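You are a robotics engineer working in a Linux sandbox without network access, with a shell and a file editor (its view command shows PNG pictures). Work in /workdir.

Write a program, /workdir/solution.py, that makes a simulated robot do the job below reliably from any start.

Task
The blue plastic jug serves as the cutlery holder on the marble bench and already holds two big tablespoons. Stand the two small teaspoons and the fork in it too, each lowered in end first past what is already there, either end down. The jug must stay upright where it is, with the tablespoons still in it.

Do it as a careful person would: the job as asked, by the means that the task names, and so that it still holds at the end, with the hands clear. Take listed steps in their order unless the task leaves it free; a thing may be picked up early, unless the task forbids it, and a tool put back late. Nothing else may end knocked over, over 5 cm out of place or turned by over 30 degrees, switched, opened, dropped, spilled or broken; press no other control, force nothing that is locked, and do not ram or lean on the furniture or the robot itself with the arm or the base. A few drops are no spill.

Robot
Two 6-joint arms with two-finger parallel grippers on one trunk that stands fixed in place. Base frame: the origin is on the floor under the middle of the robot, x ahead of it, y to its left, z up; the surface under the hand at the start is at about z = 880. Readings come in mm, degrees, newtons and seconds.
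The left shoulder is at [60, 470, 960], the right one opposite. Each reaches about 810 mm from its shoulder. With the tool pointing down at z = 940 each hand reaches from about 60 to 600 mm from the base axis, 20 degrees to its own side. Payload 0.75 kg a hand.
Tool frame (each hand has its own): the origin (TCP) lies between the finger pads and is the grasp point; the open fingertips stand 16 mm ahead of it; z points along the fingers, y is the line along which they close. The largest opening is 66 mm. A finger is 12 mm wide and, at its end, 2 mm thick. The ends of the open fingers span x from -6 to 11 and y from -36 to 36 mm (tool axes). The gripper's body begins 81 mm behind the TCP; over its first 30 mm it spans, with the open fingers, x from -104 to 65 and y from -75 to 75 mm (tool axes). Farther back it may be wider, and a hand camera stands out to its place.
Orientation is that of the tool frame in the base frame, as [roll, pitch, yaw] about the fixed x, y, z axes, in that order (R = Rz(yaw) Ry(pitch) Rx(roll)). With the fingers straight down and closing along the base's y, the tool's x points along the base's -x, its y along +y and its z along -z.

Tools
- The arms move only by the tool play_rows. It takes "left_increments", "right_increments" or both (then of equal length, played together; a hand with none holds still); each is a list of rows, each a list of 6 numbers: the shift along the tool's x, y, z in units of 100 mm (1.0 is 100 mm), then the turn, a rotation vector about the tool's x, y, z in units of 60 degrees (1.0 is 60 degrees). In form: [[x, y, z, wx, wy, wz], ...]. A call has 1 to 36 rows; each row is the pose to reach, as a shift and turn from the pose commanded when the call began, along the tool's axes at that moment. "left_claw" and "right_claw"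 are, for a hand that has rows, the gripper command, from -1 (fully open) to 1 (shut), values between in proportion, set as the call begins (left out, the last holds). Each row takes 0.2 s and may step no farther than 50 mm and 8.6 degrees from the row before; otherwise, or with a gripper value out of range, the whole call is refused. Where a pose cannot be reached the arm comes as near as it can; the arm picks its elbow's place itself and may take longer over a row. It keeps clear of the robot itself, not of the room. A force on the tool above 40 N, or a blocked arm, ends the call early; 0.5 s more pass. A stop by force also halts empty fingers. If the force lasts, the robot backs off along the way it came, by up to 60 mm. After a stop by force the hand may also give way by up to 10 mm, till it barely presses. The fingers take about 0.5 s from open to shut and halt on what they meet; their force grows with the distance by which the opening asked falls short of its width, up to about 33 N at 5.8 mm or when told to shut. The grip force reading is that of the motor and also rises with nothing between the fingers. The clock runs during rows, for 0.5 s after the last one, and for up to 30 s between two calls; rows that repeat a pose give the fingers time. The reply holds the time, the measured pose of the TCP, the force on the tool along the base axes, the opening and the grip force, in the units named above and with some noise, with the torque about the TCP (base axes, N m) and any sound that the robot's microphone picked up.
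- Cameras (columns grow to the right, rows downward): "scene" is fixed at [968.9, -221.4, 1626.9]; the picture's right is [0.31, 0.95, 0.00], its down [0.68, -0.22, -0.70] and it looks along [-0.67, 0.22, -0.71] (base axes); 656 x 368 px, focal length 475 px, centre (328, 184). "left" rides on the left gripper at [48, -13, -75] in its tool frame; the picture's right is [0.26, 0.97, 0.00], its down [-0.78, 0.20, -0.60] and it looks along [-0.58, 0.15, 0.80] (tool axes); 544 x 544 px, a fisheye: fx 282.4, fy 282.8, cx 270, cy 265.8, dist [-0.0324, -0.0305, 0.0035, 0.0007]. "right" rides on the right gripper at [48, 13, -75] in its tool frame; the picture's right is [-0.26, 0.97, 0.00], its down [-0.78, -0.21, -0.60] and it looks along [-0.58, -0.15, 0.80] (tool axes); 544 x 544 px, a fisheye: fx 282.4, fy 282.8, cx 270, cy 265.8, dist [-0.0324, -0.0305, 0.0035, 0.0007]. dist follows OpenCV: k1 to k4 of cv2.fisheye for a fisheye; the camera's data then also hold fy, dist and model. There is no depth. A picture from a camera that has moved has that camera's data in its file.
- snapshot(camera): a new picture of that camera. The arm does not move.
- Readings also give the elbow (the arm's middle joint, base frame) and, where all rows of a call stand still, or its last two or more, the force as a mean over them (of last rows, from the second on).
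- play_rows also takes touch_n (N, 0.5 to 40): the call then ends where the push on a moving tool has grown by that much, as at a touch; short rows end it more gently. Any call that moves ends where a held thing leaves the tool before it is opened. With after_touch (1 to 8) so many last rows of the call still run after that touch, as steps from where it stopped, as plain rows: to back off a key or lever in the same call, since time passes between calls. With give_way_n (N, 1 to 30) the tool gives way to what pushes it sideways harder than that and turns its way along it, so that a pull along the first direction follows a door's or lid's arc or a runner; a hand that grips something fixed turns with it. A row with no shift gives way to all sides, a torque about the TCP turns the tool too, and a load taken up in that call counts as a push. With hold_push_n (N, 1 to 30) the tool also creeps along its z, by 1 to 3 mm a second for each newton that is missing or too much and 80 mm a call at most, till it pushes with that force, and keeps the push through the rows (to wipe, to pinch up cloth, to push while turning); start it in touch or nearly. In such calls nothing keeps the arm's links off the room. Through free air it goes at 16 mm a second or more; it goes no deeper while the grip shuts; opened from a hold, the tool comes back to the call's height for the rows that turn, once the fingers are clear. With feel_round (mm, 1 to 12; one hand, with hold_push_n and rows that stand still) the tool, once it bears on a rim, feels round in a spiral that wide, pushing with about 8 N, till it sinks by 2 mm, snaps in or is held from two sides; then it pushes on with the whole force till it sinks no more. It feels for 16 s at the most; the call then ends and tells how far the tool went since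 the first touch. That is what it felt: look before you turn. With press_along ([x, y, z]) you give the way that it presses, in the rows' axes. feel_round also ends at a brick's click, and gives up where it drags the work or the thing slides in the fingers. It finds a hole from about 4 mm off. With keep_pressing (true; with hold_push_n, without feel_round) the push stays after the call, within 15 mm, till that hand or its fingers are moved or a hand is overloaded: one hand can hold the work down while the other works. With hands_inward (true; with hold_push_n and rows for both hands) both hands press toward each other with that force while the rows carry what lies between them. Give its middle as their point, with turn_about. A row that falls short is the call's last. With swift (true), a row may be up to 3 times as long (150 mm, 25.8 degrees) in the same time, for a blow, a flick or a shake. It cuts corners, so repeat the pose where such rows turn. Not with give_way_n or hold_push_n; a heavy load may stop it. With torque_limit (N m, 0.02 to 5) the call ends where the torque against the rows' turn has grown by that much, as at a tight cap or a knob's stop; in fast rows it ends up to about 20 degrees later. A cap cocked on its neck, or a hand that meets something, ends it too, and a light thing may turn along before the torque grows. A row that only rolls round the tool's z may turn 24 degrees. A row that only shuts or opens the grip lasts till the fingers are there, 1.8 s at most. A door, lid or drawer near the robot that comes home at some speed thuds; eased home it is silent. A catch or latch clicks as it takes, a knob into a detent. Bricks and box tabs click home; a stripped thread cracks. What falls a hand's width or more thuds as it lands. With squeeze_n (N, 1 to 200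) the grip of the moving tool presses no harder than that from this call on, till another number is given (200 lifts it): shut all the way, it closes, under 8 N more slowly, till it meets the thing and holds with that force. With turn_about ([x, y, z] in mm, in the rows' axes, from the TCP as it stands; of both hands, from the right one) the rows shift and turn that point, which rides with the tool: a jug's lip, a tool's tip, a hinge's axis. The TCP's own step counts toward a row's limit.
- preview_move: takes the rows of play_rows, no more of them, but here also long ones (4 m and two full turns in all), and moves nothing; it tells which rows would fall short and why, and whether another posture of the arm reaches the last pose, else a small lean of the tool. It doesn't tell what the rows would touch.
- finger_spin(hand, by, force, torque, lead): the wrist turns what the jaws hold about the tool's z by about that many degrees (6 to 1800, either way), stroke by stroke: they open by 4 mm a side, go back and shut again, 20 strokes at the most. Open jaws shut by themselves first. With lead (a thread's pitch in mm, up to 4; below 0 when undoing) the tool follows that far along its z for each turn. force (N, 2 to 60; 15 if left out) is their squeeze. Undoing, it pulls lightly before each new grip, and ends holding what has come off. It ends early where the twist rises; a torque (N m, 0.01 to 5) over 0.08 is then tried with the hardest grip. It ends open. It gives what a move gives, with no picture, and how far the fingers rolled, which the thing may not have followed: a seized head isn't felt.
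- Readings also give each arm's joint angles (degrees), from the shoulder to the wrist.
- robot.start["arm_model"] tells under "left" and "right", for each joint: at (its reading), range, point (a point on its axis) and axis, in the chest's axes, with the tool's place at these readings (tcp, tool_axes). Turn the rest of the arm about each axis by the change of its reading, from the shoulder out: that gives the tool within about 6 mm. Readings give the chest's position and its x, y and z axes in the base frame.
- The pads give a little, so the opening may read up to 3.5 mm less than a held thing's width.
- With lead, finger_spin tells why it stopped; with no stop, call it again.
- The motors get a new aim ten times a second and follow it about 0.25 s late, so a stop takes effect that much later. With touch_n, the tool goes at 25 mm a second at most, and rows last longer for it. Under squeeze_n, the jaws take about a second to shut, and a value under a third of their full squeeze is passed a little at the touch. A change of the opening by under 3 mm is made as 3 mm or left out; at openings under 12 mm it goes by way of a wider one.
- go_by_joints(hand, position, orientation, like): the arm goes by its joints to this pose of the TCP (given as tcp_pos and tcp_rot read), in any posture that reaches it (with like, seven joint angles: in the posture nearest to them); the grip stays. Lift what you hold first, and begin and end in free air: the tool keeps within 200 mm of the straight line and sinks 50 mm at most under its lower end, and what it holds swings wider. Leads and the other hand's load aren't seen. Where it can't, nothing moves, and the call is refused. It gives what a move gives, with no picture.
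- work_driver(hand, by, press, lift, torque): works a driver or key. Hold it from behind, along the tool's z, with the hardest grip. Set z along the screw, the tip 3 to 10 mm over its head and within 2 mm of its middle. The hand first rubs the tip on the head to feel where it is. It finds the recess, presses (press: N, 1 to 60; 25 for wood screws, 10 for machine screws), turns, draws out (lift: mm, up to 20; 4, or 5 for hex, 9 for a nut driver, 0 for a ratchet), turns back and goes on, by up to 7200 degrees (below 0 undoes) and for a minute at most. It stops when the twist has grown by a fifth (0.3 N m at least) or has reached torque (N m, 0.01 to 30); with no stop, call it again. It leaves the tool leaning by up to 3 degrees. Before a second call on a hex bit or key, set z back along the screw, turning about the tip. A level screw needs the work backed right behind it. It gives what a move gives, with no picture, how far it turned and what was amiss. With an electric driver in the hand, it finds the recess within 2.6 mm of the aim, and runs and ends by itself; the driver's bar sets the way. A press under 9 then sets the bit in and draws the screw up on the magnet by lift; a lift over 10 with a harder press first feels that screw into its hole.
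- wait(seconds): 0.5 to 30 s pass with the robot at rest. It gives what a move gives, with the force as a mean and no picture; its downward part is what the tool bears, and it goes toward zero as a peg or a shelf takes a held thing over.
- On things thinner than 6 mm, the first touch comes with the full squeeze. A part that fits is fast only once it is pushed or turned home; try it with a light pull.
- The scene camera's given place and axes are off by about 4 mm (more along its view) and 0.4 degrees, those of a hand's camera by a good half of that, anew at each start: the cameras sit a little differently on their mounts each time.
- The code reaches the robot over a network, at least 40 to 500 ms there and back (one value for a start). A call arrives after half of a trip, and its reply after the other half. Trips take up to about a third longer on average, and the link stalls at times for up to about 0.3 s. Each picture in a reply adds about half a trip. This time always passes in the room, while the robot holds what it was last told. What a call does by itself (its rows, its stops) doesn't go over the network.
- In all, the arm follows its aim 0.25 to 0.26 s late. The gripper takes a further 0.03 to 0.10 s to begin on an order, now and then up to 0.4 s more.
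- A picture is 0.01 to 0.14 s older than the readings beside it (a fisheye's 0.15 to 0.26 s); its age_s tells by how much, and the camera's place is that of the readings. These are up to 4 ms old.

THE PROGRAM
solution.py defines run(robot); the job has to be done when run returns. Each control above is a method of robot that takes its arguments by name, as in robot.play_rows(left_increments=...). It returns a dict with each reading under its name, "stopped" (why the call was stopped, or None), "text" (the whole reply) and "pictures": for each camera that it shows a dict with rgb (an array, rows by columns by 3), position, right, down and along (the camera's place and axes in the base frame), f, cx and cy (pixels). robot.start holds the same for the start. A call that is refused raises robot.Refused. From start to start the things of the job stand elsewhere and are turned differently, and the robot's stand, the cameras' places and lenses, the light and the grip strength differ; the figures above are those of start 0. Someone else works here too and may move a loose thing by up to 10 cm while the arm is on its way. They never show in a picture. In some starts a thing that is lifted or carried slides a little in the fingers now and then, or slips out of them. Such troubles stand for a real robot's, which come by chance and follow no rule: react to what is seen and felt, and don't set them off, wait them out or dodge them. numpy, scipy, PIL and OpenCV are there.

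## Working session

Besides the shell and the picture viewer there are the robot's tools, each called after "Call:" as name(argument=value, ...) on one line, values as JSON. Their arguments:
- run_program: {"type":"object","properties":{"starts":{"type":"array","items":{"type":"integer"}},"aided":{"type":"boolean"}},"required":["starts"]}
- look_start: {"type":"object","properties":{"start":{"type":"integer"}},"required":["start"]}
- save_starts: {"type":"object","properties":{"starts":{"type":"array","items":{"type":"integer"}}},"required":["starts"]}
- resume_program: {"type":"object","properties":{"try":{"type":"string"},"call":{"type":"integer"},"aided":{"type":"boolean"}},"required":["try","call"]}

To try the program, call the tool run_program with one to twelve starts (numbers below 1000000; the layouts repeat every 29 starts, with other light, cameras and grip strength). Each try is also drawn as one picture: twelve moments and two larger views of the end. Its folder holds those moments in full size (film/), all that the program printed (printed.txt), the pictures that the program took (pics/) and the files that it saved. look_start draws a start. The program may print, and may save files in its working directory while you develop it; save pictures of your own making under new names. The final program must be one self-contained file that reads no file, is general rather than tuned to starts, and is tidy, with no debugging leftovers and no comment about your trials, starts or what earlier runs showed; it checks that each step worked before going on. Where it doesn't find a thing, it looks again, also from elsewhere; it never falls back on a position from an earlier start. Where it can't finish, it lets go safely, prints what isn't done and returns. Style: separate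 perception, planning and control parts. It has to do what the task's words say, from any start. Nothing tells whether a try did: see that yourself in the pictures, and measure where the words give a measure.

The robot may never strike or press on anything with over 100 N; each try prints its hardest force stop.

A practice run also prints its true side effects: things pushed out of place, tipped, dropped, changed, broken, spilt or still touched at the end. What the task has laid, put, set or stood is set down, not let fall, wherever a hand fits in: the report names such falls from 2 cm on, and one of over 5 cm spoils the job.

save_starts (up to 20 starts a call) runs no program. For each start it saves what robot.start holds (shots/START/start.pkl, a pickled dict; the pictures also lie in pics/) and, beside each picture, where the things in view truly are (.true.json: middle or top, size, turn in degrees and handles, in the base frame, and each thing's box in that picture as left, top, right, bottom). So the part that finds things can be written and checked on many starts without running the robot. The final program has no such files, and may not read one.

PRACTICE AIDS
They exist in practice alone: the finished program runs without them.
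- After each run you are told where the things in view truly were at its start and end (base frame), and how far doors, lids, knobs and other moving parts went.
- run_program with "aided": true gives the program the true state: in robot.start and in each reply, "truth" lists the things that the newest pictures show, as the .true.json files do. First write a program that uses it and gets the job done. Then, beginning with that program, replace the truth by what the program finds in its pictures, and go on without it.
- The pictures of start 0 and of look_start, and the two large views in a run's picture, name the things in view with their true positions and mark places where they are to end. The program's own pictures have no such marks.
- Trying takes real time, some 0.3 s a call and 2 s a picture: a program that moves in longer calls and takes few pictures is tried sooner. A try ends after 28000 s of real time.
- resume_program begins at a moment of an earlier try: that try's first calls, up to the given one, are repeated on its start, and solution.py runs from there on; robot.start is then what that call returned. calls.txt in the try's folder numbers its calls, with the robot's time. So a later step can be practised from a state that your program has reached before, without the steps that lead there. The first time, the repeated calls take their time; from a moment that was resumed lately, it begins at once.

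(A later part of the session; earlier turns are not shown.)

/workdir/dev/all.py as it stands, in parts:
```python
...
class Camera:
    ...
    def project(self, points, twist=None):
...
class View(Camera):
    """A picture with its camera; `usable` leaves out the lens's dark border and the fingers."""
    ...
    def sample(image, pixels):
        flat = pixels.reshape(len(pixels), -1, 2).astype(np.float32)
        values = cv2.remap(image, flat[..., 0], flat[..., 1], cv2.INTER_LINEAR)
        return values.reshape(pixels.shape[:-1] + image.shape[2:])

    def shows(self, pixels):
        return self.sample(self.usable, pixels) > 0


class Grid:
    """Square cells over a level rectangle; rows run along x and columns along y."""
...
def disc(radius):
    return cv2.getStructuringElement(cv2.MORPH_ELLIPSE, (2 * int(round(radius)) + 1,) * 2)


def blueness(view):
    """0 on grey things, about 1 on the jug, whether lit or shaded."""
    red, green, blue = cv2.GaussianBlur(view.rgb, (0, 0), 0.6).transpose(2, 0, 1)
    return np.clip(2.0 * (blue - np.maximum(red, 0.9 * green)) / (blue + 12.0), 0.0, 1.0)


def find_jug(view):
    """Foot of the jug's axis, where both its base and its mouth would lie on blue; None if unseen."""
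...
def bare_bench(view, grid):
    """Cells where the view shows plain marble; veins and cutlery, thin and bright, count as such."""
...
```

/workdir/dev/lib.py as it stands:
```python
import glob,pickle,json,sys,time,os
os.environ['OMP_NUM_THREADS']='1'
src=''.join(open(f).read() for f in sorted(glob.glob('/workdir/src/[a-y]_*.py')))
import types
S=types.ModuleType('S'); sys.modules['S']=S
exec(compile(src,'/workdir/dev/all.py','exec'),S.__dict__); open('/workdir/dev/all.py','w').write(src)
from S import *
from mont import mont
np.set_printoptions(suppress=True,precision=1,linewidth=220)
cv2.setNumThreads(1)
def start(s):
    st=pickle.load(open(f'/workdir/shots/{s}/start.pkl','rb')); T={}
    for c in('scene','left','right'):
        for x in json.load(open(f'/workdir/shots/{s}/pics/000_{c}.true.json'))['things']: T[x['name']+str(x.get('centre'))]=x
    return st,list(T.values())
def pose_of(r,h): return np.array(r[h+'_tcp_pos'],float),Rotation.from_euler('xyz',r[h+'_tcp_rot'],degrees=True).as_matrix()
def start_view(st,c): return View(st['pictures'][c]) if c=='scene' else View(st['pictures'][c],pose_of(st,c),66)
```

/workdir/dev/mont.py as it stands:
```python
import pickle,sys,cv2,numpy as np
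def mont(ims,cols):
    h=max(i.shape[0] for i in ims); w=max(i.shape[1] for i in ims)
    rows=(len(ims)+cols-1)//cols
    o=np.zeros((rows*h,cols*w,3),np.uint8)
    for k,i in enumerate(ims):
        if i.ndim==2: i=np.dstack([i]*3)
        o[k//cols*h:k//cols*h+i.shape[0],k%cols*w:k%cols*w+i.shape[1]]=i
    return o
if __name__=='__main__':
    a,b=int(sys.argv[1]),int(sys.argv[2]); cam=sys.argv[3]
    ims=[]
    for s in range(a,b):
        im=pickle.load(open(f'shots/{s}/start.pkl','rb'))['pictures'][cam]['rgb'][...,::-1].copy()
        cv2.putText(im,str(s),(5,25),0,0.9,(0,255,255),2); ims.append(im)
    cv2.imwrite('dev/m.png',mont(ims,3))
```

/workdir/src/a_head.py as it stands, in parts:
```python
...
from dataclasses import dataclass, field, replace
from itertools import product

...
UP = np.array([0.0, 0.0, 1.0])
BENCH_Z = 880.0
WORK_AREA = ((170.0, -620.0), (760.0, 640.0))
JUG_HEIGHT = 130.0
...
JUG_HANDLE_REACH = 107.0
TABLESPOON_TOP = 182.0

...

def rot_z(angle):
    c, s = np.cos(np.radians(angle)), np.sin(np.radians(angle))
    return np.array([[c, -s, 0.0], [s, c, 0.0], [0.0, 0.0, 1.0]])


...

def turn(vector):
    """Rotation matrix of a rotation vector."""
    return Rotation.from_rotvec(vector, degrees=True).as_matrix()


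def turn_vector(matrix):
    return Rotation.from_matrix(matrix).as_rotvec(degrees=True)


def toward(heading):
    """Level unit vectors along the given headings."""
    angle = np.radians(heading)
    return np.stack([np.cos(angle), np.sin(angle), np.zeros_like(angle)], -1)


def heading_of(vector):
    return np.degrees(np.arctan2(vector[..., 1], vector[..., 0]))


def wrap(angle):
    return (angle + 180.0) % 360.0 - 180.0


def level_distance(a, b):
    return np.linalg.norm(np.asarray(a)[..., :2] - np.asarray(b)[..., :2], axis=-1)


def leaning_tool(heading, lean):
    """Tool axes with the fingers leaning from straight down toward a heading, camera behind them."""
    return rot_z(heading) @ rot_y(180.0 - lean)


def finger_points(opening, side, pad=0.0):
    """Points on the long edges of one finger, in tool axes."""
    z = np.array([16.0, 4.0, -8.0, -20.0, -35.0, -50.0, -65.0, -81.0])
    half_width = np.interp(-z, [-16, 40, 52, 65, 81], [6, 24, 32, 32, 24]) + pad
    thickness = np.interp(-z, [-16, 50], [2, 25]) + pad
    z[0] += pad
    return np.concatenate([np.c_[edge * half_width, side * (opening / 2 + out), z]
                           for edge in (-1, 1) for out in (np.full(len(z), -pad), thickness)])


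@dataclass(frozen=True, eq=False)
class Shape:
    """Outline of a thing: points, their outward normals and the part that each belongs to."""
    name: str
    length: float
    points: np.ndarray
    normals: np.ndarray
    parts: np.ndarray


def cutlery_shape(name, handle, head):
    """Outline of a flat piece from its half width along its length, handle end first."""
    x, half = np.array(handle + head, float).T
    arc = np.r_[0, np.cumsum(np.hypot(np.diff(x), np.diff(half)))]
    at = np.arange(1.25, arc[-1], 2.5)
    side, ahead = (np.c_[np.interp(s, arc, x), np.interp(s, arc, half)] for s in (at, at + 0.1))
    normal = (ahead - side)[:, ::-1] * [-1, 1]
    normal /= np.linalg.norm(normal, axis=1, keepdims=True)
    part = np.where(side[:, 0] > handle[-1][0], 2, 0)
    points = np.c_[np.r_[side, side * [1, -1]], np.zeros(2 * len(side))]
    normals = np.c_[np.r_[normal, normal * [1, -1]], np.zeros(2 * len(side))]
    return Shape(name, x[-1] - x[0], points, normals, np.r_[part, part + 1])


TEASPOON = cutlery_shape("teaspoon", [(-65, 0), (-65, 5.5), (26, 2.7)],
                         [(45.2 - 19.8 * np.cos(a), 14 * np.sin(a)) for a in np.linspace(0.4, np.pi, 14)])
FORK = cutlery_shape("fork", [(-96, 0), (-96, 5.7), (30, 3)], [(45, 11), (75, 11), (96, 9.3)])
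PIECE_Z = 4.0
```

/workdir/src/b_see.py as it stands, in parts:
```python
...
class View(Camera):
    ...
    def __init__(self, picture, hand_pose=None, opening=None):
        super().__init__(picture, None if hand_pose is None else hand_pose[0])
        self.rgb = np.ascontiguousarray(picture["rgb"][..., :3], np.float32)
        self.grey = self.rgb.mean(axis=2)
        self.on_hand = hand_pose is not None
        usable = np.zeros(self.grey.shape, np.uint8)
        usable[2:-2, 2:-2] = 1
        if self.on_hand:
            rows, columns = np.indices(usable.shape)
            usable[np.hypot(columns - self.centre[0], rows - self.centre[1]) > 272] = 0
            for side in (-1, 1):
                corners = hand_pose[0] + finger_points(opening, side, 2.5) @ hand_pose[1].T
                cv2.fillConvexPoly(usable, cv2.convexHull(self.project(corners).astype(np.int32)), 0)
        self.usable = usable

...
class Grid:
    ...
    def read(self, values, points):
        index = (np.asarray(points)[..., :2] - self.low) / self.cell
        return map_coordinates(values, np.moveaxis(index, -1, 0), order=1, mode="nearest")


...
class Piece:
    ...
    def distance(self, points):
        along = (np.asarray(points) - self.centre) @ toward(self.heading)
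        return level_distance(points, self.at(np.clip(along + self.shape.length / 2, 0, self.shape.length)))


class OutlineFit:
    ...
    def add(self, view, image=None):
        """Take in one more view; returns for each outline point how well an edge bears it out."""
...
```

View /workdir/dev/m.png

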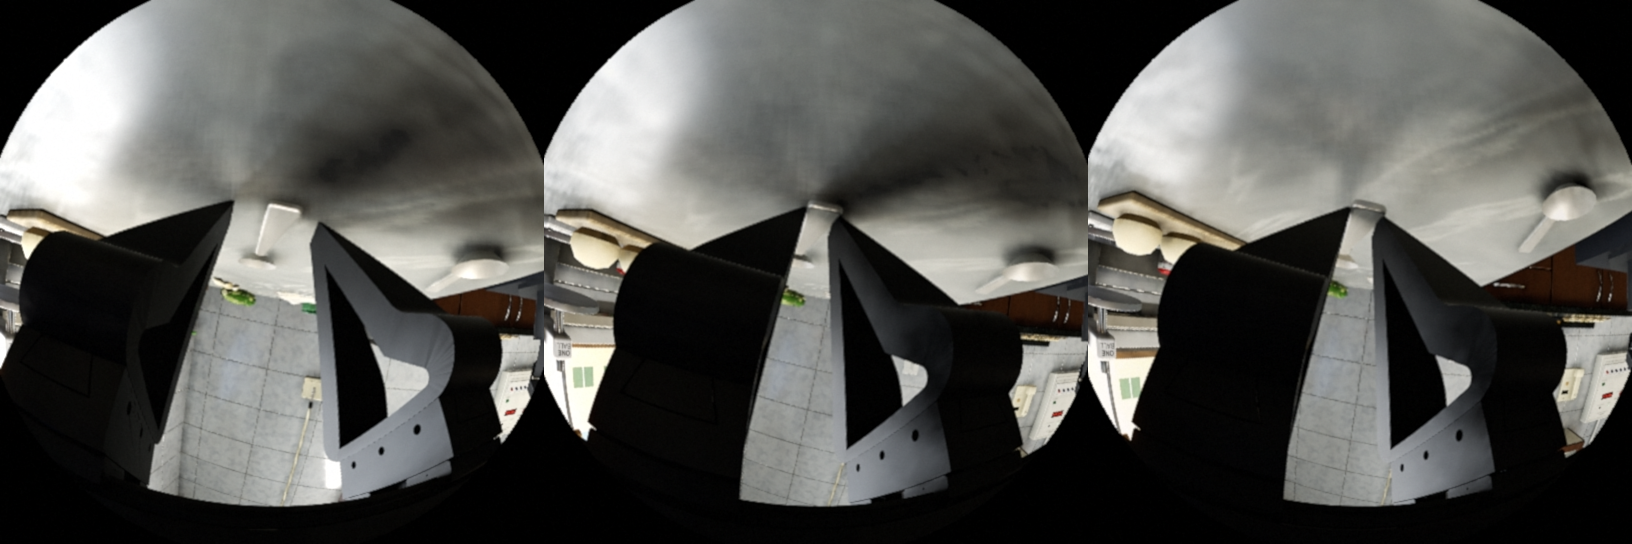

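```bash
cd /workdir; python3 - <<'EOF'
import re
p='src/a_head.py'; s=open(p).read()
old=s[s.index('def rot_z(angle):'):s.index('def turn(vector):')]
new='''def rotation(axis, angle):
    """Rotation matrices about one coordinate axis, for an angle or an array of them."""
    angle = np.radians(angle)
    a, b = (axis + 1) % 3, (axis + 2) % 3
    matrix = np.zeros(np.shape(angle) + (3, 3))
    matrix[..., axis, axis] = 1.0
    matrix[..., a, a] = matrix[..., b, b] = np.cos(angle)
    matrix[..., b, a], matrix[..., a, b] = np.sin(angle), -np.sin(angle)
    return matrix


rot_x, rot_y, rot_z = (partial(rotation, axis) for axis in range(3))


def transposed(matrix):
    return np.swapaxes(matrix, -1, -2)


def combinations(*values):
    """Every combination of the given values, as one flat array for each."""
    return [part.ravel().astype(float) for part in np.meshgrid(*values, indexing="ij")]


'''
s=s.replace(old,new).replace('from itertools import product','from functools import partial\nfrom itertools import product')
s=s.replace('''def leaning_tool(heading, lean):''','''@dataclass(frozen=True)
class Pose:
    """Position and axes of the tool; both may be stacks of many."""
    position: np.ndarray
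    axes: np.ndarray

    def __getitem__(self, index):
        return Pose(self.position[index], self.axes[index])

    @staticmethod
    def putting(tool_point, at, axes):
        """The pose with these axes that has a point of the tool at a given place."""
        return Pose(at - axes @ np.asarray(tool_point, float), axes)

    def place(self, tool_points):
        return self.position[..., None, :] + tool_points @ transposed(self.axes)

    def shifted(self, by):
        return Pose(self.position + by, self.axes)


def leaning_tool(heading, lean):''')
s=s.replace("return rot_z(heading) @ rot_y(180.0 - lean)","return rot_z(heading) @ rot_y(180.0 - np.asarray(lean))")
open(p,'w').write(s)
p='src/b_see.py'; s=open(p).read()
s=s.replace("None if hand_pose is None else hand_pose[0])","None if hand_pose is None else hand_pose.position)")
s=s.replace("hand_pose[0] + finger_points(opening, side, 2.5) @ hand_pose[1].T","hand_pose.place(finger_points(opening, side, 2.5))")
open(p,'w').write(s)
p='dev/lib.py'; s=open(p).read()
s=s.replace("def pose_of(r,h): return np.array(r[h+'_tcp_pos'],float),Rotation.from_euler('xyz',r[h+'_tcp_rot'],degrees=True).as_matrix()","def pose_of(r,h): return Pose(np.array(r[h+'_tcp_pos'],float),Rotation.from_euler('xyz',r[h+'_tcp_rot'],degrees=True).as_matrix())")
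open(p,'w').write(s)
EOF
cat > src/f_arm.py <<'EOF'


# ----------------------------------------------------------------------------------------------
# Planning
# ----------------------------------------------------------------------------------------------

TIP_CORNER = np.array([6.0, 0.0, 16.0])
TIP_MIDDLE = np.array([0.0, 0.0, 16.0])
FULL_OPENING = 66.0
MIN_WRIST_BEND = 8.0


class Kinematics:
    """One arm's geometry.  Joint vectors leave out the idle third reading and may be stacks."""

    def __init__(self, start, hand):
        model = start["arm_model"][hand]
        points = np.array([*model["point"], model["tcp"]]) + start["chest position"]
        self.shoulder = points[1]
        self.sense = np.sign(model["axis"][0][2])
        self.limits = np.delete(np.array(model["range"], float), 2, axis=0)
        self.limits[4, 0] = MIN_WRIST_BEND
        links = np.diff(points[[1, 3, 5, -1]], axis=0)
        self.lengths = np.linalg.norm(links, axis=1)
        upper_arm = rot_z(-self.sense * model["at"][0]) @ links[0]
        self.crook = np.degrees(np.arctan2(upper_arm[0], upper_arm[2])) - model["at"][1]

    def chain(self, joints):
        """Elbow, wrist and the tool's pose."""
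        q = np.moveaxis(joints, -1, 0)
        base = rot_z(self.sense * q[0])
        forearm = base @ rot_y(q[1] + q[2])
        axes = forearm @ rot_z(self.sense * q[3]) @ rot_y(q[4]) @ rot_z(self.sense * q[5])
        elbow = self.shoulder + (base @ rot_y(q[1] + self.crook))[..., 2] * self.lengths[0]
        wrist = elbow + forearm[..., 2] * self.lengths[1]
        return elbow, wrist, Pose(wrist + axes[..., 2] * self.lengths[2], axes)

    def pose(self, joints):
        return self.chain(joints)[2]

    def solve(self, pose):
        """Joints for a pose with the elbow up and the wrist bent forward; NaN where out of reach."""
        upper, fore, hand = self.lengths
        wrist = pose.position - pose.axes[..., 2] * hand - self.shoulder
        cosine = (np.sum(wrist ** 2, axis=-1) - upper ** 2 - fore ** 2) / (2 * upper * fore)
        elbow = np.arccos(np.where(np.abs(cosine) <= 1, cosine, np.nan))
        pitch = (np.arctan2(np.hypot(wrist[..., 0], wrist[..., 1]), wrist[..., 2])
                 - np.arctan2(fore * np.sin(elbow), upper + fore * cosine))
        base, pitch, elbow = heading_of(wrist), np.degrees(pitch), np.degrees(elbow)
        rest = transposed(rot_z(base) @ rot_y(pitch + elbow)) @ pose.axes
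        return np.stack([self.sense * base, pitch - self.crook, elbow + self.crook,
                         self.sense * heading_of(rest[..., 2]),
                         np.degrees(np.arccos(np.clip(rest[..., 2, 2], -1, 1))),
                         self.sense * heading_of(rest[..., 2, :] * [-1, 1, 1])], -1)

    def slack(self, joints):
        """Degrees to the nearest joint limit, the stretched elbow or the straight wrist."""
        room = np.minimum(joints - self.limits[:, 0], self.limits[:, 1] - joints).min(axis=-1)
        return np.nan_to_num(np.minimum(room, joints[..., 2] - self.crook - 8.0), nan=-180.0)

    def line(self, start, goal, step):
        """Joints along the straight way between two poses."""
        swing = turn_vector(goal.axes @ start.axes.T)
        count = max(np.linalg.norm(goal.position - start.position) / step, np.linalg.norm(swing) / 4.0)
        share = np.linspace(0, 1, int(count) + 2)[1:, None]
        return self.solve(Pose(start.position + share * (goal.position - start.position),
                               turn(share * swing) @ start.axes))


def box_balls(low, high, radius):
    """Balls (centre, radius) that fill a box."""
    spans = [np.linspace(a + radius, b - radius, int(np.ceil((b - a) / (1.8 * radius) - 0.15)))
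             for a, b in zip(low, high)]
    centres = np.column_stack(combinations(*spans))
    return np.c_[centres, np.full(len(centres), radius * 1.15)]


def gripper_balls(camera_side, opening):
    """The gripper as balls in tool axes."""
    balls = [box_balls((-24, -75, -111), (24, 75, -81), 14),
             box_balls((-108, -21, -145), (-60, 21, -97), 12),
             box_balls((28, 13 * camera_side - 11, -112), (65, 13 * camera_side + 11, -75), 9),
             [(0, 0, -130, 42), (-40, 0, -135, 28), (0, 0, -165, 42), (0, 0, -200, 48)]]
    for z, side, edge in product((14, 8, 1, -7, -16, -26, -37, -49, -62, -72), (-1, 1), (-1, 1)):
        half_width, thickness = finger_section(z)
        radius = max(thickness / 2, 2.0)
        balls.append([(edge * (half_width - radius), side * (opening / 2 + radius), z, radius * 1.15)])
    return np.concatenate(balls)


@dataclass
class Hold:
    """A piece in the fingers: its handle's end and its axes, the first toward the head, in tool axes."""
    shape: Shape
    end: np.ndarray
    axes: np.ndarray

    def at(self, from_handle_end):
        return self.end + np.asarray(from_handle_end, float)[..., None] * self.axes[:, 0]

    @property
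    def foot(self):
        return self.at(self.shape.solid_length)

    def balls(self):
        """The piece as small balls round its outline."""
        outline = self.shape.points[::4] + [self.shape.length / 2, 0, 0]
        outline[:, 0] = np.minimum(outline[:, 0], self.shape.solid_length - 3)
        outline[:, 1] -= np.clip(outline[:, 1], -3, 3)
        return np.c_[self.end + outline @ self.axes.T, np.full(len(outline), 3.0)]


@dataclass
class Body:
    """An arm with its gripper at some opening and perhaps a piece in it."""
    kinematics: Kinematics
    camera_side: float
    opening: float = FULL_OPENING
    hold: Hold = None

    def balls(self, joints):
        """Centres and radii of the balls that make up the hand, what it holds and the forearm."""
        elbow, wrist, pose = self.kinematics.chain(joints)
        hand = gripper_balls(self.camera_side, self.opening)
        if self.hold is not None:
            hand = np.r_[hand, self.hold.balls()]
        forearm = wrist[..., None, :] + np.linspace(0, 1, 6)[:, None] * (elbow - wrist)[..., None, :]
        return np.concatenate([pose.place(hand[:, :3]), forearm], axis=-2), np.r_[hand[:, 3], [45.0] * 6]

    def clearance(self, joints, distance):
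        """Least gap to the things that a distance function describes."""
        centres, radii = self.balls(np.nan_to_num(joints))
        return (distance(centres) - radii).min(axis=-1)
EOF
python3 - <<'EOF'
p='/workdir/src/a_head.py'; s=open(p).read()
old=s[s.index('def finger_points('):s.index('@dataclass(frozen=True, eq=False)')]
new='''def finger_section(z):
    """Half width and thickness of a finger at places along the tool's z."""
    return np.interp(-z, [-16, 40, 52, 65, 81], [6, 24, 32, 32, 24]), np.interp(-z, [-16, 50], [2, 25])


def finger_points(opening, side, pad):
    """Points just outside the long edges of one finger, in tool axes."""
    z = np.array([16.0 + pad, 4.0, -8.0, -20.0, -35.0, -50.0, -65.0, -81.0])
    half_width, thickness = np.add(finger_section(z), pad)
    return np.concatenate([np.c_[edge * half_width, side * (opening / 2 + out), z]
                           for edge in (-1, 1) for out in (np.full(len(z), -pad), thickness)])


'''
s=s.replace(old,new)
s=s.replace("    length: float\n    points","    length: float\n    solid_length: float\n    points")
s=s.replace("def cutlery_shape(name, handle, head):","def cutlery_shape(name, solid_length, handle, head):")
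s=s.replace("Shape(name, x[-1] - x[0], points","Shape(name, x[-1] - x[0], solid_length, points")
s=s.replace('cutlery_shape("teaspoon", [','cutlery_shape("teaspoon", 124.0, [').replace('cutlery_shape("fork", [','cutlery_shape("fork", 192.0, [')
open(p,'w').write(s)
EOF
cd dev; python3 -c "
from lib import *
st,T=start(3)
for h in('left','right'):
    k=Kinematics(st,h); q=np.delete(st[h+'_joint angles'],2); p=k.pose(q); print(p.position,st[h+'_tcp_pos'],k.solve(p)-q,k.slack(q),k.limits.tolist(),k.lengths,k.crook)
print(gripper_balls(-1,10).shape)
import collections
for s in range(29):
    st,T=start(s); J=[t for t in T if t['name']=='measuring jug']
    if not J: continue
    J=J[0]; a=np.array(J['centre'])-24.5*toward(J['yaw'])
    print(s,a[:2].round(),J['yaw'],[(((np.array(t['centre'])-a)@rot_z(J['yaw']))[:2].round().tolist(),wrap(t['yaw']-J['yaw']),t['tilt']) for t in T if t['name']=='tablespoon'][:2] if s<6 else '')
" | cut -c1-200 | paste -sd' ' | fold -w 2000
```

```text
[ 269.5  230.5 1147.8] [269.1, 230.7, 1147.8] [ 0.  0. -0. -0.  0.  0.] 19.400000000000006 [[-175.0, 175.0], [-104.0, 70.0], [2.0, 178.0], [-175.0, 175.0], [8.0, 126.0], [-175.0, 175.0]] [305.8 300.   [ 288.5  -27.4 1068.5] [288.9, -27.2, 1068.0] [ 0.  0. -0. -0.  0.  0.] 17.400000000000006 [[-175.0, 175.0], [-104.0, 70.0], [2.0, 178.0], [-175.0, 175.0], [8.0, 126.0], [-175.0, 175.0]] [305.8 300.   (104, 4) 0 [529.  98.] -88.0 [([41.0, 2.0], -10.0, 95), ([27.0, 12.0], -79.0, 117)] 1 [502.  73.] -137.0 [([41.0, 3.0], -9.0, 95), ([28.0, 12.0], -78.0, 117)] 2 [462.  70.] 100.0 [([41.0, 3.0], -9.0, 95), ([28.0, 13.0], -78.0, 117)] 3 [360. 115.] 4.0 [([26.0, 12.0], -78.0, 117), ([41.0, 3.0], -9.0, 95)] 4 [367.  45.] -112.0 [([40.0, 3.0], -9.0, 95), ([27.0, 12.0], -78.0, 117)] 5 [302. 122.] -35.0 [([41.0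, 3.0], -10.0, 95), ([27.0, 12.0], -79.0, 117)] 6 [401.  86.] 1.0  7 [405.  82.] -77.0  8 [407.  21.] 71.0  9 [467. 154.] -177.0  10 [470.  41.] -174.0  11 [457.  81.] -118.0  12 [414.  99.] -58.0  13 [439.  97.] -105.0  14 [448. -32.] -179.0  15 [409.  17.] -44.0  16 [325.  -2.] 3.0  17 [332.  41.] -174.0  18 [363.  81.] 84.0  19 [456. 125.] -117.0  21 [376.  29.] 77.0  22 [415.  69.] -132.0  23 [451.   7.] 117.0  24 [455.  84.] 94.0  25 [489.  20.] 175.0  26 [363. 201.] -69.0  27 [358.  15.] 6.0  28 [372.  69.] -86.0 
```

```bash
cd /workdir; cat > src/g_route.py <<'EOF'


def joint_path(kinematics, corners, step):
    """Joint vectors along straight legs in joint space, `step` mm or a few degrees apart."""
    path = []
    for start, goal in zip(corners, corners[1:]):
        trace = kinematics.pose(np.linspace(start, goal, 33))
        shift = np.linalg.norm(np.diff(trace.position, axis=0), axis=1).max()
        swing = np.linalg.norm(turn_vector(trace.axes[1:] @ transposed(trace.axes[:-1])), axis=1).max()
        count = 32 * max(shift / step, swing / 5.0, np.abs(goal - start).max() / 32 / 7.0)
        path.extend(np.linspace(start, goal, int(count) + 2)[1:] if count > 0.01 else [])
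    return np.array(path or [corners[-1]])


def plan_route(body, room, start, goal):
    """Corners of a clear way between two postures that keeps a load over the bench, or None."""
    kinematics = body.kinematics

    def raised(joints):
        pose = kinematics.pose(joints)
        options = np.r_[kinematics.solve(pose.shifted(np.outer([50, 110, 180], UP))),
                        joints - np.outer([12, 26], [0, 1, 0, 0, 0, 0])]
        return [joints, *options[kinematics.slack(options) > 1]]

    def leg(a, b):
        joints = np.linspace(a, b, int(np.abs(b - a).max() / 3) + 3)
        pose = kinematics.pose(joints)
        gap = body.clearance(joints, room.distance)
        trouble = (np.maximum(45 - gap, 0) / 8) ** 2
        if body.hold is not None:
            load = pose.place(body.hold.at([body.hold.shape.length / 2]))[:, 0]
            trouble += np.maximum(60 - room.to_front_edge(load), 0) / 15
        length = np.linalg.norm(np.diff(pose.position, axis=0), axis=1).sum() + np.abs(b - a).max()
        return np.array([length * (1 + trouble.mean()), gap.min()])

    least = min(15.0, *(body.clearance(np.array([start, goal]), room.distance) - 4))
    firsts, lasts = [(a, leg(start, a)) for a in raised(start)], [(b, leg(b, goal)) for b in raised(goal)]
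    routes = []
    for (a, first), (b, last) in product(firsts, lasts):
        costs, gaps = np.transpose([first, leg(a, b), last])
        if gaps.min() >= least:
            routes.append((costs.sum(), [start, a, b, goal]))
    return min(routes, key=lambda route: route[0])[1] if routes else None


def cheapest(costs, check, count=1):
    """Indices of the cheapest options; `check` gives the costs that are dear to work out, in batches."""
    order = np.argsort(costs)
    order = order[np.isfinite(costs[order])]
    total = np.full(len(costs), np.inf)
    for first in range(0, len(order), 150):
        batch = order[first:first + 150]
        if costs[batch[0]] > np.sort(total)[count - 1]:
            break
        total[batch] = costs[batch] + check(batch)
    return [(total[index], index) for index in np.argsort(total)[:count] if np.isfinite(total[index])]


def forbid(condition):
    return np.where(condition, np.inf, 0.0)


def shortfall(value, wanted, needed):
    """Cost that is 0 from the wanted value on, grows to 1 at the needed one and is endless below."""
    return (np.maximum(wanted - value, 0) / (wanted - needed)) ** 2 + forbid(~(value >= needed))


def plan_look(body, room, start, target, eyes, eye_costs, aim_angles=(12.0,)):
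    """Cost and joints of the best posture to view a target from one of the given camera places.

    The aim angle is how far from the tool's z, toward the fingers, the target is to show.
    """
    eye, heading, aim = combinations(range(len(eyes)), np.arange(0, 360, 15), aim_angles)
    eye = eye.astype(int)
    sight = (target - eyes) / np.linalg.norm(target - eyes, axis=1, keepdims=True)
    tilt = np.cross(-UP, sight)
    tilt *= np.degrees(1 / np.sinc(np.arccos(np.clip(-sight[:, 2:], -1, 1)) / np.pi))
    axes = turn(tilt)[eye] @ leaning_tool(heading, -aim)
    joints = body.kinematics.solve(Pose.putting(body.camera, eyes[eye], axes))
    costs = (np.asarray(eye_costs)[eye] + shortfall(body.kinematics.slack(joints), 20, 4)
             + np.nan_to_num(np.abs(joints - start).max(axis=1)) / 150)
    best = cheapest(costs, lambda batch: 2 * shortfall(body.clearance(joints[batch], room.distance), 45, 18))
    return (best[0][0], joints[best[0][1]]) if best else None
EOF
sed -i 's/    camera_side: float$/    camera: np.ndarray/; s/gripper_balls(self.camera_side, self.opening)/gripper_balls(np.sign(self.camera[1]), self.opening)/' src/f_arm.py
cat > src/m_control.py <<'EOF'


# ----------------------------------------------------------------------------------------------
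# Control
# ----------------------------------------------------------------------------------------------

class Setback(Exception):
    """A step did not work; the job can go on from a fresh look."""


class Arm:
    """Moves one arm along joint paths, aiming ahead of each joint by the lag that its friction causes."""

    def __init__(self, robot, hand):
        self.robot, self.hand, self.reading = robot, hand, robot.start
        self.kinematics = Kinematics(robot.start, hand)
        camera = (robot.start["pictures"][hand]["position"] - self.pose.position) @ self.pose.axes
        self.body = Body(self.kinematics, camera)
        self.aim = self.joints
        self.lag = np.outer([-1, 1], [0.3, 0.95, 0.6, 0.3, 0.35, 0.3])

    @property
    def pose(self):
        axes = Rotation.from_euler("xyz", self.reading[self.hand + "_tcp_rot"], degrees=True).as_matrix()
        return Pose(np.array(self.reading[self.hand + "_tcp_pos"], float), axes)

    @property
    def joints(self):
        return np.delete(np.array(self.reading[self.hand + "_joint angles"], float), 2)

    @property
    def width(self):
        return self.reading[self.hand + "_gripper_width"]

    def look(self):
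        return View(self.robot.snapshot(camera=self.hand)["pictures"][self.hand], self.pose, self.width)

    def reset_aim(self):
        """Make the commanded pose known again by commanding the one that the arm has."""
        self.aim = self.joints
        pose = self.kinematics.pose(self.aim)
        try:
            self.reading = self.robot.go_by_joints(
                hand=self.hand, position=pose.position.tolist(),
                orientation=Rotation.from_matrix(pose.axes).as_euler("xyz", degrees=True).tolist(),
                like=list(self.reading[self.hand + "_joint angles"]))
        except self.robot.Refused:
            self.aim = self.joints

    def follow(self, path, free=True):
        """Play a joint path; in free air, what is left of the error corrects the lag."""
        if not (self.kinematics.slack(path) > -MIN_WRIST_BEND / 2).all():
            raise Setback(f"the {self.hand} arm cannot reach that far")
        ahead, stretch, aims = self.aim - self.joints, np.zeros(6), []
        for joints, step in zip(path, np.diff(np.vstack([self.joints, path]), axis=0)):
            ahead = np.where(np.abs(step) > 0.03, np.where(step > 0, self.lag[1], self.lag[0]), ahead)
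            stretch = np.where(step * stretch < 0, step, stretch + step)
            aims.append(joints + ahead)
        self._play(np.array(aims + aims[-1:]))
        if free:
            for joint in np.flatnonzero(np.abs(stretch) > 1.5):
                self.lag[int(stretch[joint] > 0), joint] = np.clip((self.aim - self.joints)[joint], -2.5, 2.5)

    def _play(self, aims):
        while len(aims):
            start, poses = self.kinematics.pose(self.aim), self.kinematics.pose(aims[:36])
            swings = turn_vector(start.axes.T @ poses.axes)
            count = np.argmax(np.r_[np.linalg.norm(swings, axis=1), 180] > 120)
            rows = np.c_[(poses.position - start.position) @ start.axes / 100, swings / 60][:count]
            self.reading = self.robot.play_rows(**{self.hand + "_increments": rows.tolist()})
            self.aim, aims = aims[count - 1], aims[count:]
            trouble = self.reading["stopped"] or next((key for key in self.reading if "out of reach" in key), None)
            if trouble:
                self.reset_aim()
                raise Setback(f"the {self.hand} arm stopped: {trouble}")

    def go(self, goal, room):
        corners = plan_route(self.body, room, self.joints, goal)
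        if corners is None:
            raise Setback(f"there is no clear way for the {self.hand} arm")
        self.follow(joint_path(self.kinematics, corners, 32.0 if self.body.hold is None else 24.0))

    def slide(self, pose, step=12.0, free=True):
        """Move the tool straight to a pose."""
        self.follow(self.kinematics.line(self.kinematics.pose(self.joints), pose, step), free)

    def settle(self, pose, within=2.0):
        """Work off what is left of the way to a pose in free air."""
        for _ in range(2):
            if np.linalg.norm(self.pose.position - pose.position) > within:
                self.slide(pose, 4.0)

    def grip(self, opening, rows=4):
        self.reading = self.robot.play_rows(**{self.hand + "_increments": [[0.0] * 6] * rows,
                                               self.hand + "_claw": 1 - 2 * opening / FULL_OPENING})
        self.body.opening = max(opening, self.width)
EOF
cat > src/d_room.py <<'EOF'


@dataclass
class Jug:
    """The jug; until it has been looked into, it counts as a solid drum out to its handle."""
    foot: np.ndarray
    handle: float = None
    contents: np.ndarray = None

    def distance(self, points):
        offset = points - self.foot
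        radius, height = np.hypot(offset[..., 0], offset[..., 1]), offset[..., 2]
        return np.minimum(drum_distance(radius, height, JUG_HANDLE_REACH, JUG_HEIGHT),
                          drum_distance(radius, height, 75, TABLESPOON_TOP))


def drum_distance(radius, height, drum_radius, drum_height):
    out, over = radius - drum_radius, height - drum_height
    return np.hypot(np.maximum(out, 0), np.maximum(over, 0)) + np.minimum(np.maximum(out, over), 0)


class Room:
    """What is known of the bench: where it is bare, the jug, and the pieces that lie about."""

    def __init__(self):
        self.grid = Grid(*WORK_AREA, 3.0, BENCH_Z)
        self.votes = np.zeros(self.grid.points.shape[:2])
        self.jug, self.pieces = None, []
        self.front_edge = WORK_AREA[0][0]
        self.to_clutter = np.full(self.votes.shape, 1000.0)

    def take_in(self, view):
        """Let one more view vote on where the bench is bare; the jug's blue has no say."""
        pixels = view.project(self.grid.points)
        hidden = view.sample(cv2.dilate((blueness(view) > 0.6).astype(np.uint8), disc(4)), pixels) > 0
        vote = np.where(bare_bench(view, self.grid), 1.0, -1.0) * (view.shows(pixels) & ~hidden)
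        self.votes += vote * (1.0 if view.on_hand else 0.6)
        bare = self.votes > 0
        if bare.any():
            self.front_edge = np.median(self.grid.points[bare.argmax(axis=0), 0, 0][bare.any(axis=0)])
        known = bare | (self.to_front_edge(self.grid.points) < 30)
        if self.jug is not None:
            known |= level_distance(self.grid.points, self.jug.foot) < JUG_HANDLE_REACH
        self.to_clutter = distance_transform_edt(known) * self.grid.cell

    def to_front_edge(self, points):
        return points[..., 0] - self.front_edge

    def clutter_distance(self, points):
        over = np.maximum(points[..., 2] - BENCH_Z - CLUTTER_HEIGHT, 0)
        return np.hypot(self.grid.read(self.to_clutter, points), over)

    def things_distance(self, points):
        distance = self.clutter_distance(points)
        return distance if self.jug is None else np.minimum(distance, self.jug.distance(points))

    def distance(self, points):
        return np.minimum(self.things_distance(points), points[..., 2] - BENCH_Z)
EOF
sed -i 's/^TABLESPOON_TOP = 182.0/TABLESPOON_TOP = 182.0\nCLUTTER_HEIGHT = 90.0/' src/a_head.py
cat > dev/build.sh <<'EOF'
#!/bin/bash
# usage: build.sh [extra files appended]
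cd /workdir; cat src/[a-y]_*.py "$@" > solution.py; python3 -m py_compile solution.py && wc -l solution.py; rm -rf __pycache__
EOF
chmod +x dev/build.sh
cat > dev/x1.py <<'EOF'

import pickle
np.set_printoptions(suppress=True,precision=1,linewidth=200)
def run(robot):
    A={h:Arm(robot,h) for h in('left','right')}; log=[]; room=Room()
    def snap(c,tag,**kw):
        r=robot.snapshot(camera=c); a=A.get(c)
        log.append(dict(tag=tag,cam=c,pic=r['pictures'][c],pose=(a.pose.position,a.pose.axes) if a else None,width=a.width if a else None,truth=r.get('truth'),**kw))
        return View(r['pictures'][c],a.pose,a.width) if a else View(r['pictures'][c])
    for h,a in A.items():
        q=a.joints-[0,12,0,0,0,0]; a.follow(joint_path(a.kinematics,[a.joints,q],30)); a.reset_aim()
        p=a.kinematics.solve(Pose(np.array([300,a.kinematics.shoulder[1],1150]),leaning_tool(0,0)))
        a.follow(joint_path(a.kinematics,[a.joints,p],35))
    v=snap('scene','park'); room.jug=Jug(find_jug(v)[0]); room.take_in(v)
    a=A['left']; rim=room.jug.foot+UP*JUG_HEIGHT
    for off in ([0,0],[70,0],[0,70],[-70,0],[0,-70]):
        r=plan_look(a.body,room,a.joints,rim,(rim+[*off,200])[None],[0])
        print(off,r)
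        if r: a.go(r[1],room); snap('left',str(off))
    pickle.dump(log,open('log.pkl','wb'))
EOF
dev/build.sh dev/x1.py
```

```text
807 solution.py
```

Call:
run_program(starts=[0,17,9], aided=true)

```text
start 0: the program ran to its end; ended at 22 s after 11 calls; force stops 0; side effects: none; picture: runs/010_start0/film.png
truly, at the start (base frame, mm): teaspoon middle [385.0, 223.0, 883.0], turned -17.0 degrees; teaspoon middle [501.0, 239.0, 883.0], turned -164.0 degrees; fork middle [479.0, -293.0, 884.0], turned -13.0 degrees; measuring jug middle [530.0, 74.0, 945.0], turned -88.0 degrees; tablespoon middle [533.0, 58.0, 971.0], turned -98.0 degrees; tablespoon middle [542.0, 72.0, 964.0], turned -167.0 degrees; tea glass middle [680.0, 0.0, 924.0], turned 90.0 degrees; coffee cup middle [680.0, 180.0, 906.0], turned 90.0 degrees; arak glass middle [680.0, 80.0, 921.0], turned 90.0 degrees; dough ball middle [670.0, 325.0, 909.0], turned 90.0 degrees
truly, at the end (base frame, mm): teaspoon middle [385.0, 223.0, 883.0], turned -17.0 degrees; jug top [529.0, 99.0, 884.0], turned -88.0 degrees; teaspoon middle [501.0, 239.0, 883.0], turned -164.0 degrees; fork middle [479.0, -293.0, 884.0], turned -13.0 degrees; measuring jug middle [530.0, 74.0, 945.0], turned -88.0 degrees; tablespoon middle [542.0, 72.0, 964.0], turned -167.0 degrees; tablespoon middle [533.0, 58.0, 971.0], turned -98.0 degrees; arak glass middle [680.0, 80.0, 921.0], turned 90.0 degrees; coffee cup middle [680.0, 180.0, 906.0], turned 90.0 degrees; tea glass middle [680.0, 0.0, 924.0], turned 90.0 degrees; dough ball middle [670.0, 325.0, 909.0], turned 90.0 degrees; coffee bean beaker middle [770.0, 199.0, 923.0], turned -90.0 degrees; dough ball middle [670.0, 400.0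, 909.0], turned 90.0 degrees; dough board middle [670.0, 400.0, 886.0], turned -90.0 degrees; pomegranate half middle [623.0, -515.0, 916.0], turned 90.0 degrees; lemon half middle [623.0, -420.0, 911.0], turned 90.0 degrees
[0, 0] None
[70, 0] None
[0, 70] (np.float64(0.9454267517461846), array([ 24.3,  29.6,  40.5,  26.5,  92.7, 135.2]))
[-70, 0] (np.float64(0.26805047263698956), array([ 40.1,  24.1,  46. ,  -2.8,  87.5, 127.6]))
[0, -70] None

start 17: the program ran to its end; ended at 22 s after 13 calls; force stops 0; side effects: none; picture: runs/010_start17/film.png
truly, at the start (base frame, mm): teaspoon middle [285.0, 339.0, 883.0], turned 103.0 degrees; jug top [332.0, 40.0, 884.0], turned -174.0 degrees; teaspoon middle [461.0, 298.0, 883.0], turned -95.0 degrees; fork middle [312.0, -279.0, 884.0], turned 91.0 degrees; tablespoon middle [295.0, 34.0, 969.0], turned 177.0 degrees; measuring jug middle [308.0, 38.0, 945.0], turned -174.0 degrees; tablespoon middle [308.0, 25.0, 963.0], turned 100.0 degrees; tea glass middle [556.0, 0.0, 924.0], turned 90.0 degrees; arak glass middle [556.0, 80.0, 921.0], turned 90.0 degrees; clay dish middle [576.0, -138.0, 899.0], turned 90.0 degrees; coffee cup middle [556.0, 180.0, 906.0], turned 90.0 degrees; dough ball middle [620.0, 325.0, 909.0], turned 90.0 degrees; dough ball middle [620.0, 400.0, 909.0], turned 90.0 degrees; dough board middle [620.0, 400.0, 886.0], turned -90.0 degrees; dough ball middle [620.0, 475.0, 909.0], turned 90.0 degrees
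truly, at the end (base frame, mm): teaspoon middle [285.0, 339.0, 883.0], turned 103.0 degrees; jug top [332.0, 40.0, 884.0], turned -174.0 degrees; teaspoon middle [461.0, 298.0, 883.0], turned -95.0 degrees; fork middle [312.0, -279.0, 884.0], turned 91.0 degrees; measuring jug middle [308.0, 38.0, 945.0], turned -174.0 degrees; tablespoon middle [295.0, 34.0, 969.0], turned 177.0 degrees; tablespoon middle [309.0, 25.0, 963.0], turned 99.0 degrees; arak glass middle [556.0, 80.0, 921.0], turned 90.0 degrees; tea glass middle [556.0, 0.0, 924.0], turned 90.0 degrees; coffee cup middle [556.0, 180.0, 906.0], turned 90.0 degrees; pomegranate half middle [573.0, -515.0, 916.0], turned 90.0 degrees; lemon half middle [573.0, -420.0, 911.0], turned 90.0 degrees; orange half middle [573.0, -325.0, 915.0], turned 90.0 degrees; fruit board middle [620.0, -420.0, 888.0], turned -90.0 degrees; clay dish middle [576.0, -138.0, 899.0], turned 90.0 degrees; pomegranate half middle [667.0, -515.0, 916.0], turned 90.0 degrees
[0, 0] (np.float64(0.8713189170064382), array([ 52. ,  24.2,  43.5,   9.9, 104.8, 130.2]))
[70, 0] None
[0, 70] (np.float64(0.258909452467444), array([ 44.5,   1.6,  81.8,  22.6,  74.7, 132.8]))
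[-70, 0] (np.float64(0.19303918786146212), array([ 62.4,  12.2,  61.5,  -6.7,  90.9, 119.6]))
[0, -70] None

start 9: the program ran to its end; ended at 21 s after 13 calls; force stops 0; side effects: none; picture: runs/010_start9/film.png
truly, at the start (base frame, mm): teaspoon middle [397.0, 311.0, 883.0], turned -46.0 degrees; jug top [468.0, 154.0, 884.0], turned -177.0 degrees; teaspoon middle [481.0, 402.0, 883.0], turned 83.0 degrees; fork middle [522.0, -82.0, 884.0], turned -135.0 degrees; tablespoon middle [427.0, 149.0, 971.0], turned 173.0 degrees; measuring jug middle [443.0, 153.0, 945.0], turned -177.0 degrees; tablespoon middle [441.0, 141.0, 964.0], turned 104.0 degrees; pomegranate half middle [673.0, -465.0, 916.0], turned 90.0 degrees; lemon half middle [673.0, -370.0, 911.0], turned 90.0 degrees; orange half middle [673.0, -275.0, 915.0], turned 90.0 degrees; fruit board middle [720.0, -370.0, 888.0], turned -90.0 degrees; pomegranate half middle [767.0, -465.0, 916.0], turned 90.0 degrees; lemon half middle [767.0, -370.0, 911.0], turned 90.0 degrees; drinking glass middle [790.0, -584.0, 933.0], turned 90.0 degrees; soup bowl middle [720.0, -720.0, 911.0], turned 90.0 degrees; orange half middle [767.0, -275.0, 915.0], turned 90.0 degrees
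truly, at the end (base frame, mm): teaspoon middle [397.0, 311.0, 883.0], turned -46.0 degrees; jug top [468.0, 154.0, 884.0], turned -177.0 degrees; teaspoon middle [481.0, 402.0, 883.0], turned 83.0 degrees; fork middle [522.0, -82.0, 884.0], turned -135.0 degrees; tablespoon middle [427.0, 149.0, 971.0], turned 173.0 degrees; measuring jug middle [443.0, 153.0, 945.0], turned -177.0 degrees; tablespoon middle [441.0, 141.0, 964.0], turned 104.0 degrees; arak glass middle [690.0, 159.0, 921.0], turned 90.0 degrees; tea glass middle [690.0, 79.0, 924.0], turned 90.0 degrees; coffee cup middle [690.0, 259.0, 906.0], turned 90.0 degrees; dough ball middle [720.0, 375.0, 909.0], turned 90.0 degrees; clay dish middle [710.0, -59.0, 899.0], turned 90.0 degrees; pomegranate half middle [673.0, -465.0, 916.0], turned 90.0 degrees; coffee bean beaker middle [820.0, 249.0, 923.0], turned -90.0 degrees
[0, 0] (np.float64(0.8732228593983623), array([ 31.7,  28.6,  36.4,  10.7, 108.4, 125.7]))
[70, 0] None
[0, 70] (np.float64(0.2231261164586874), array([ 19.8,  13.4,  66.3,  29.3,  88.8, 112.2]))
[-70, 0] (np.float64(0.19069758728945813), array([37.3, 12.6, 61. ,  0.4, 89.6, 95.6]))
[0, -70] None
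```

```bash
cd /workdir; python3 -c "
import pickle,cv2,sys,glob
sys.path.insert(0,'dev')
from mont import mont
ims=[]
for d in ('010_start0','010_start17','010_start9'):
    for l in pickle.load(open(f'runs/{d}/log.pkl','rb')):
        if l['cam']=='left':
            im=cv2.resize(l['pic']['rgb'][0:330,110:440,::-1],None,fx=1.25,fy=1.25); cv2.putText(im,d[4:]+l['tag'],(5,20),0,.6,(0,255,255),2); ims.append(im)
cv2.imwrite('dev/m.png',mont(ims,4))
"
```

```text
(no output)
```

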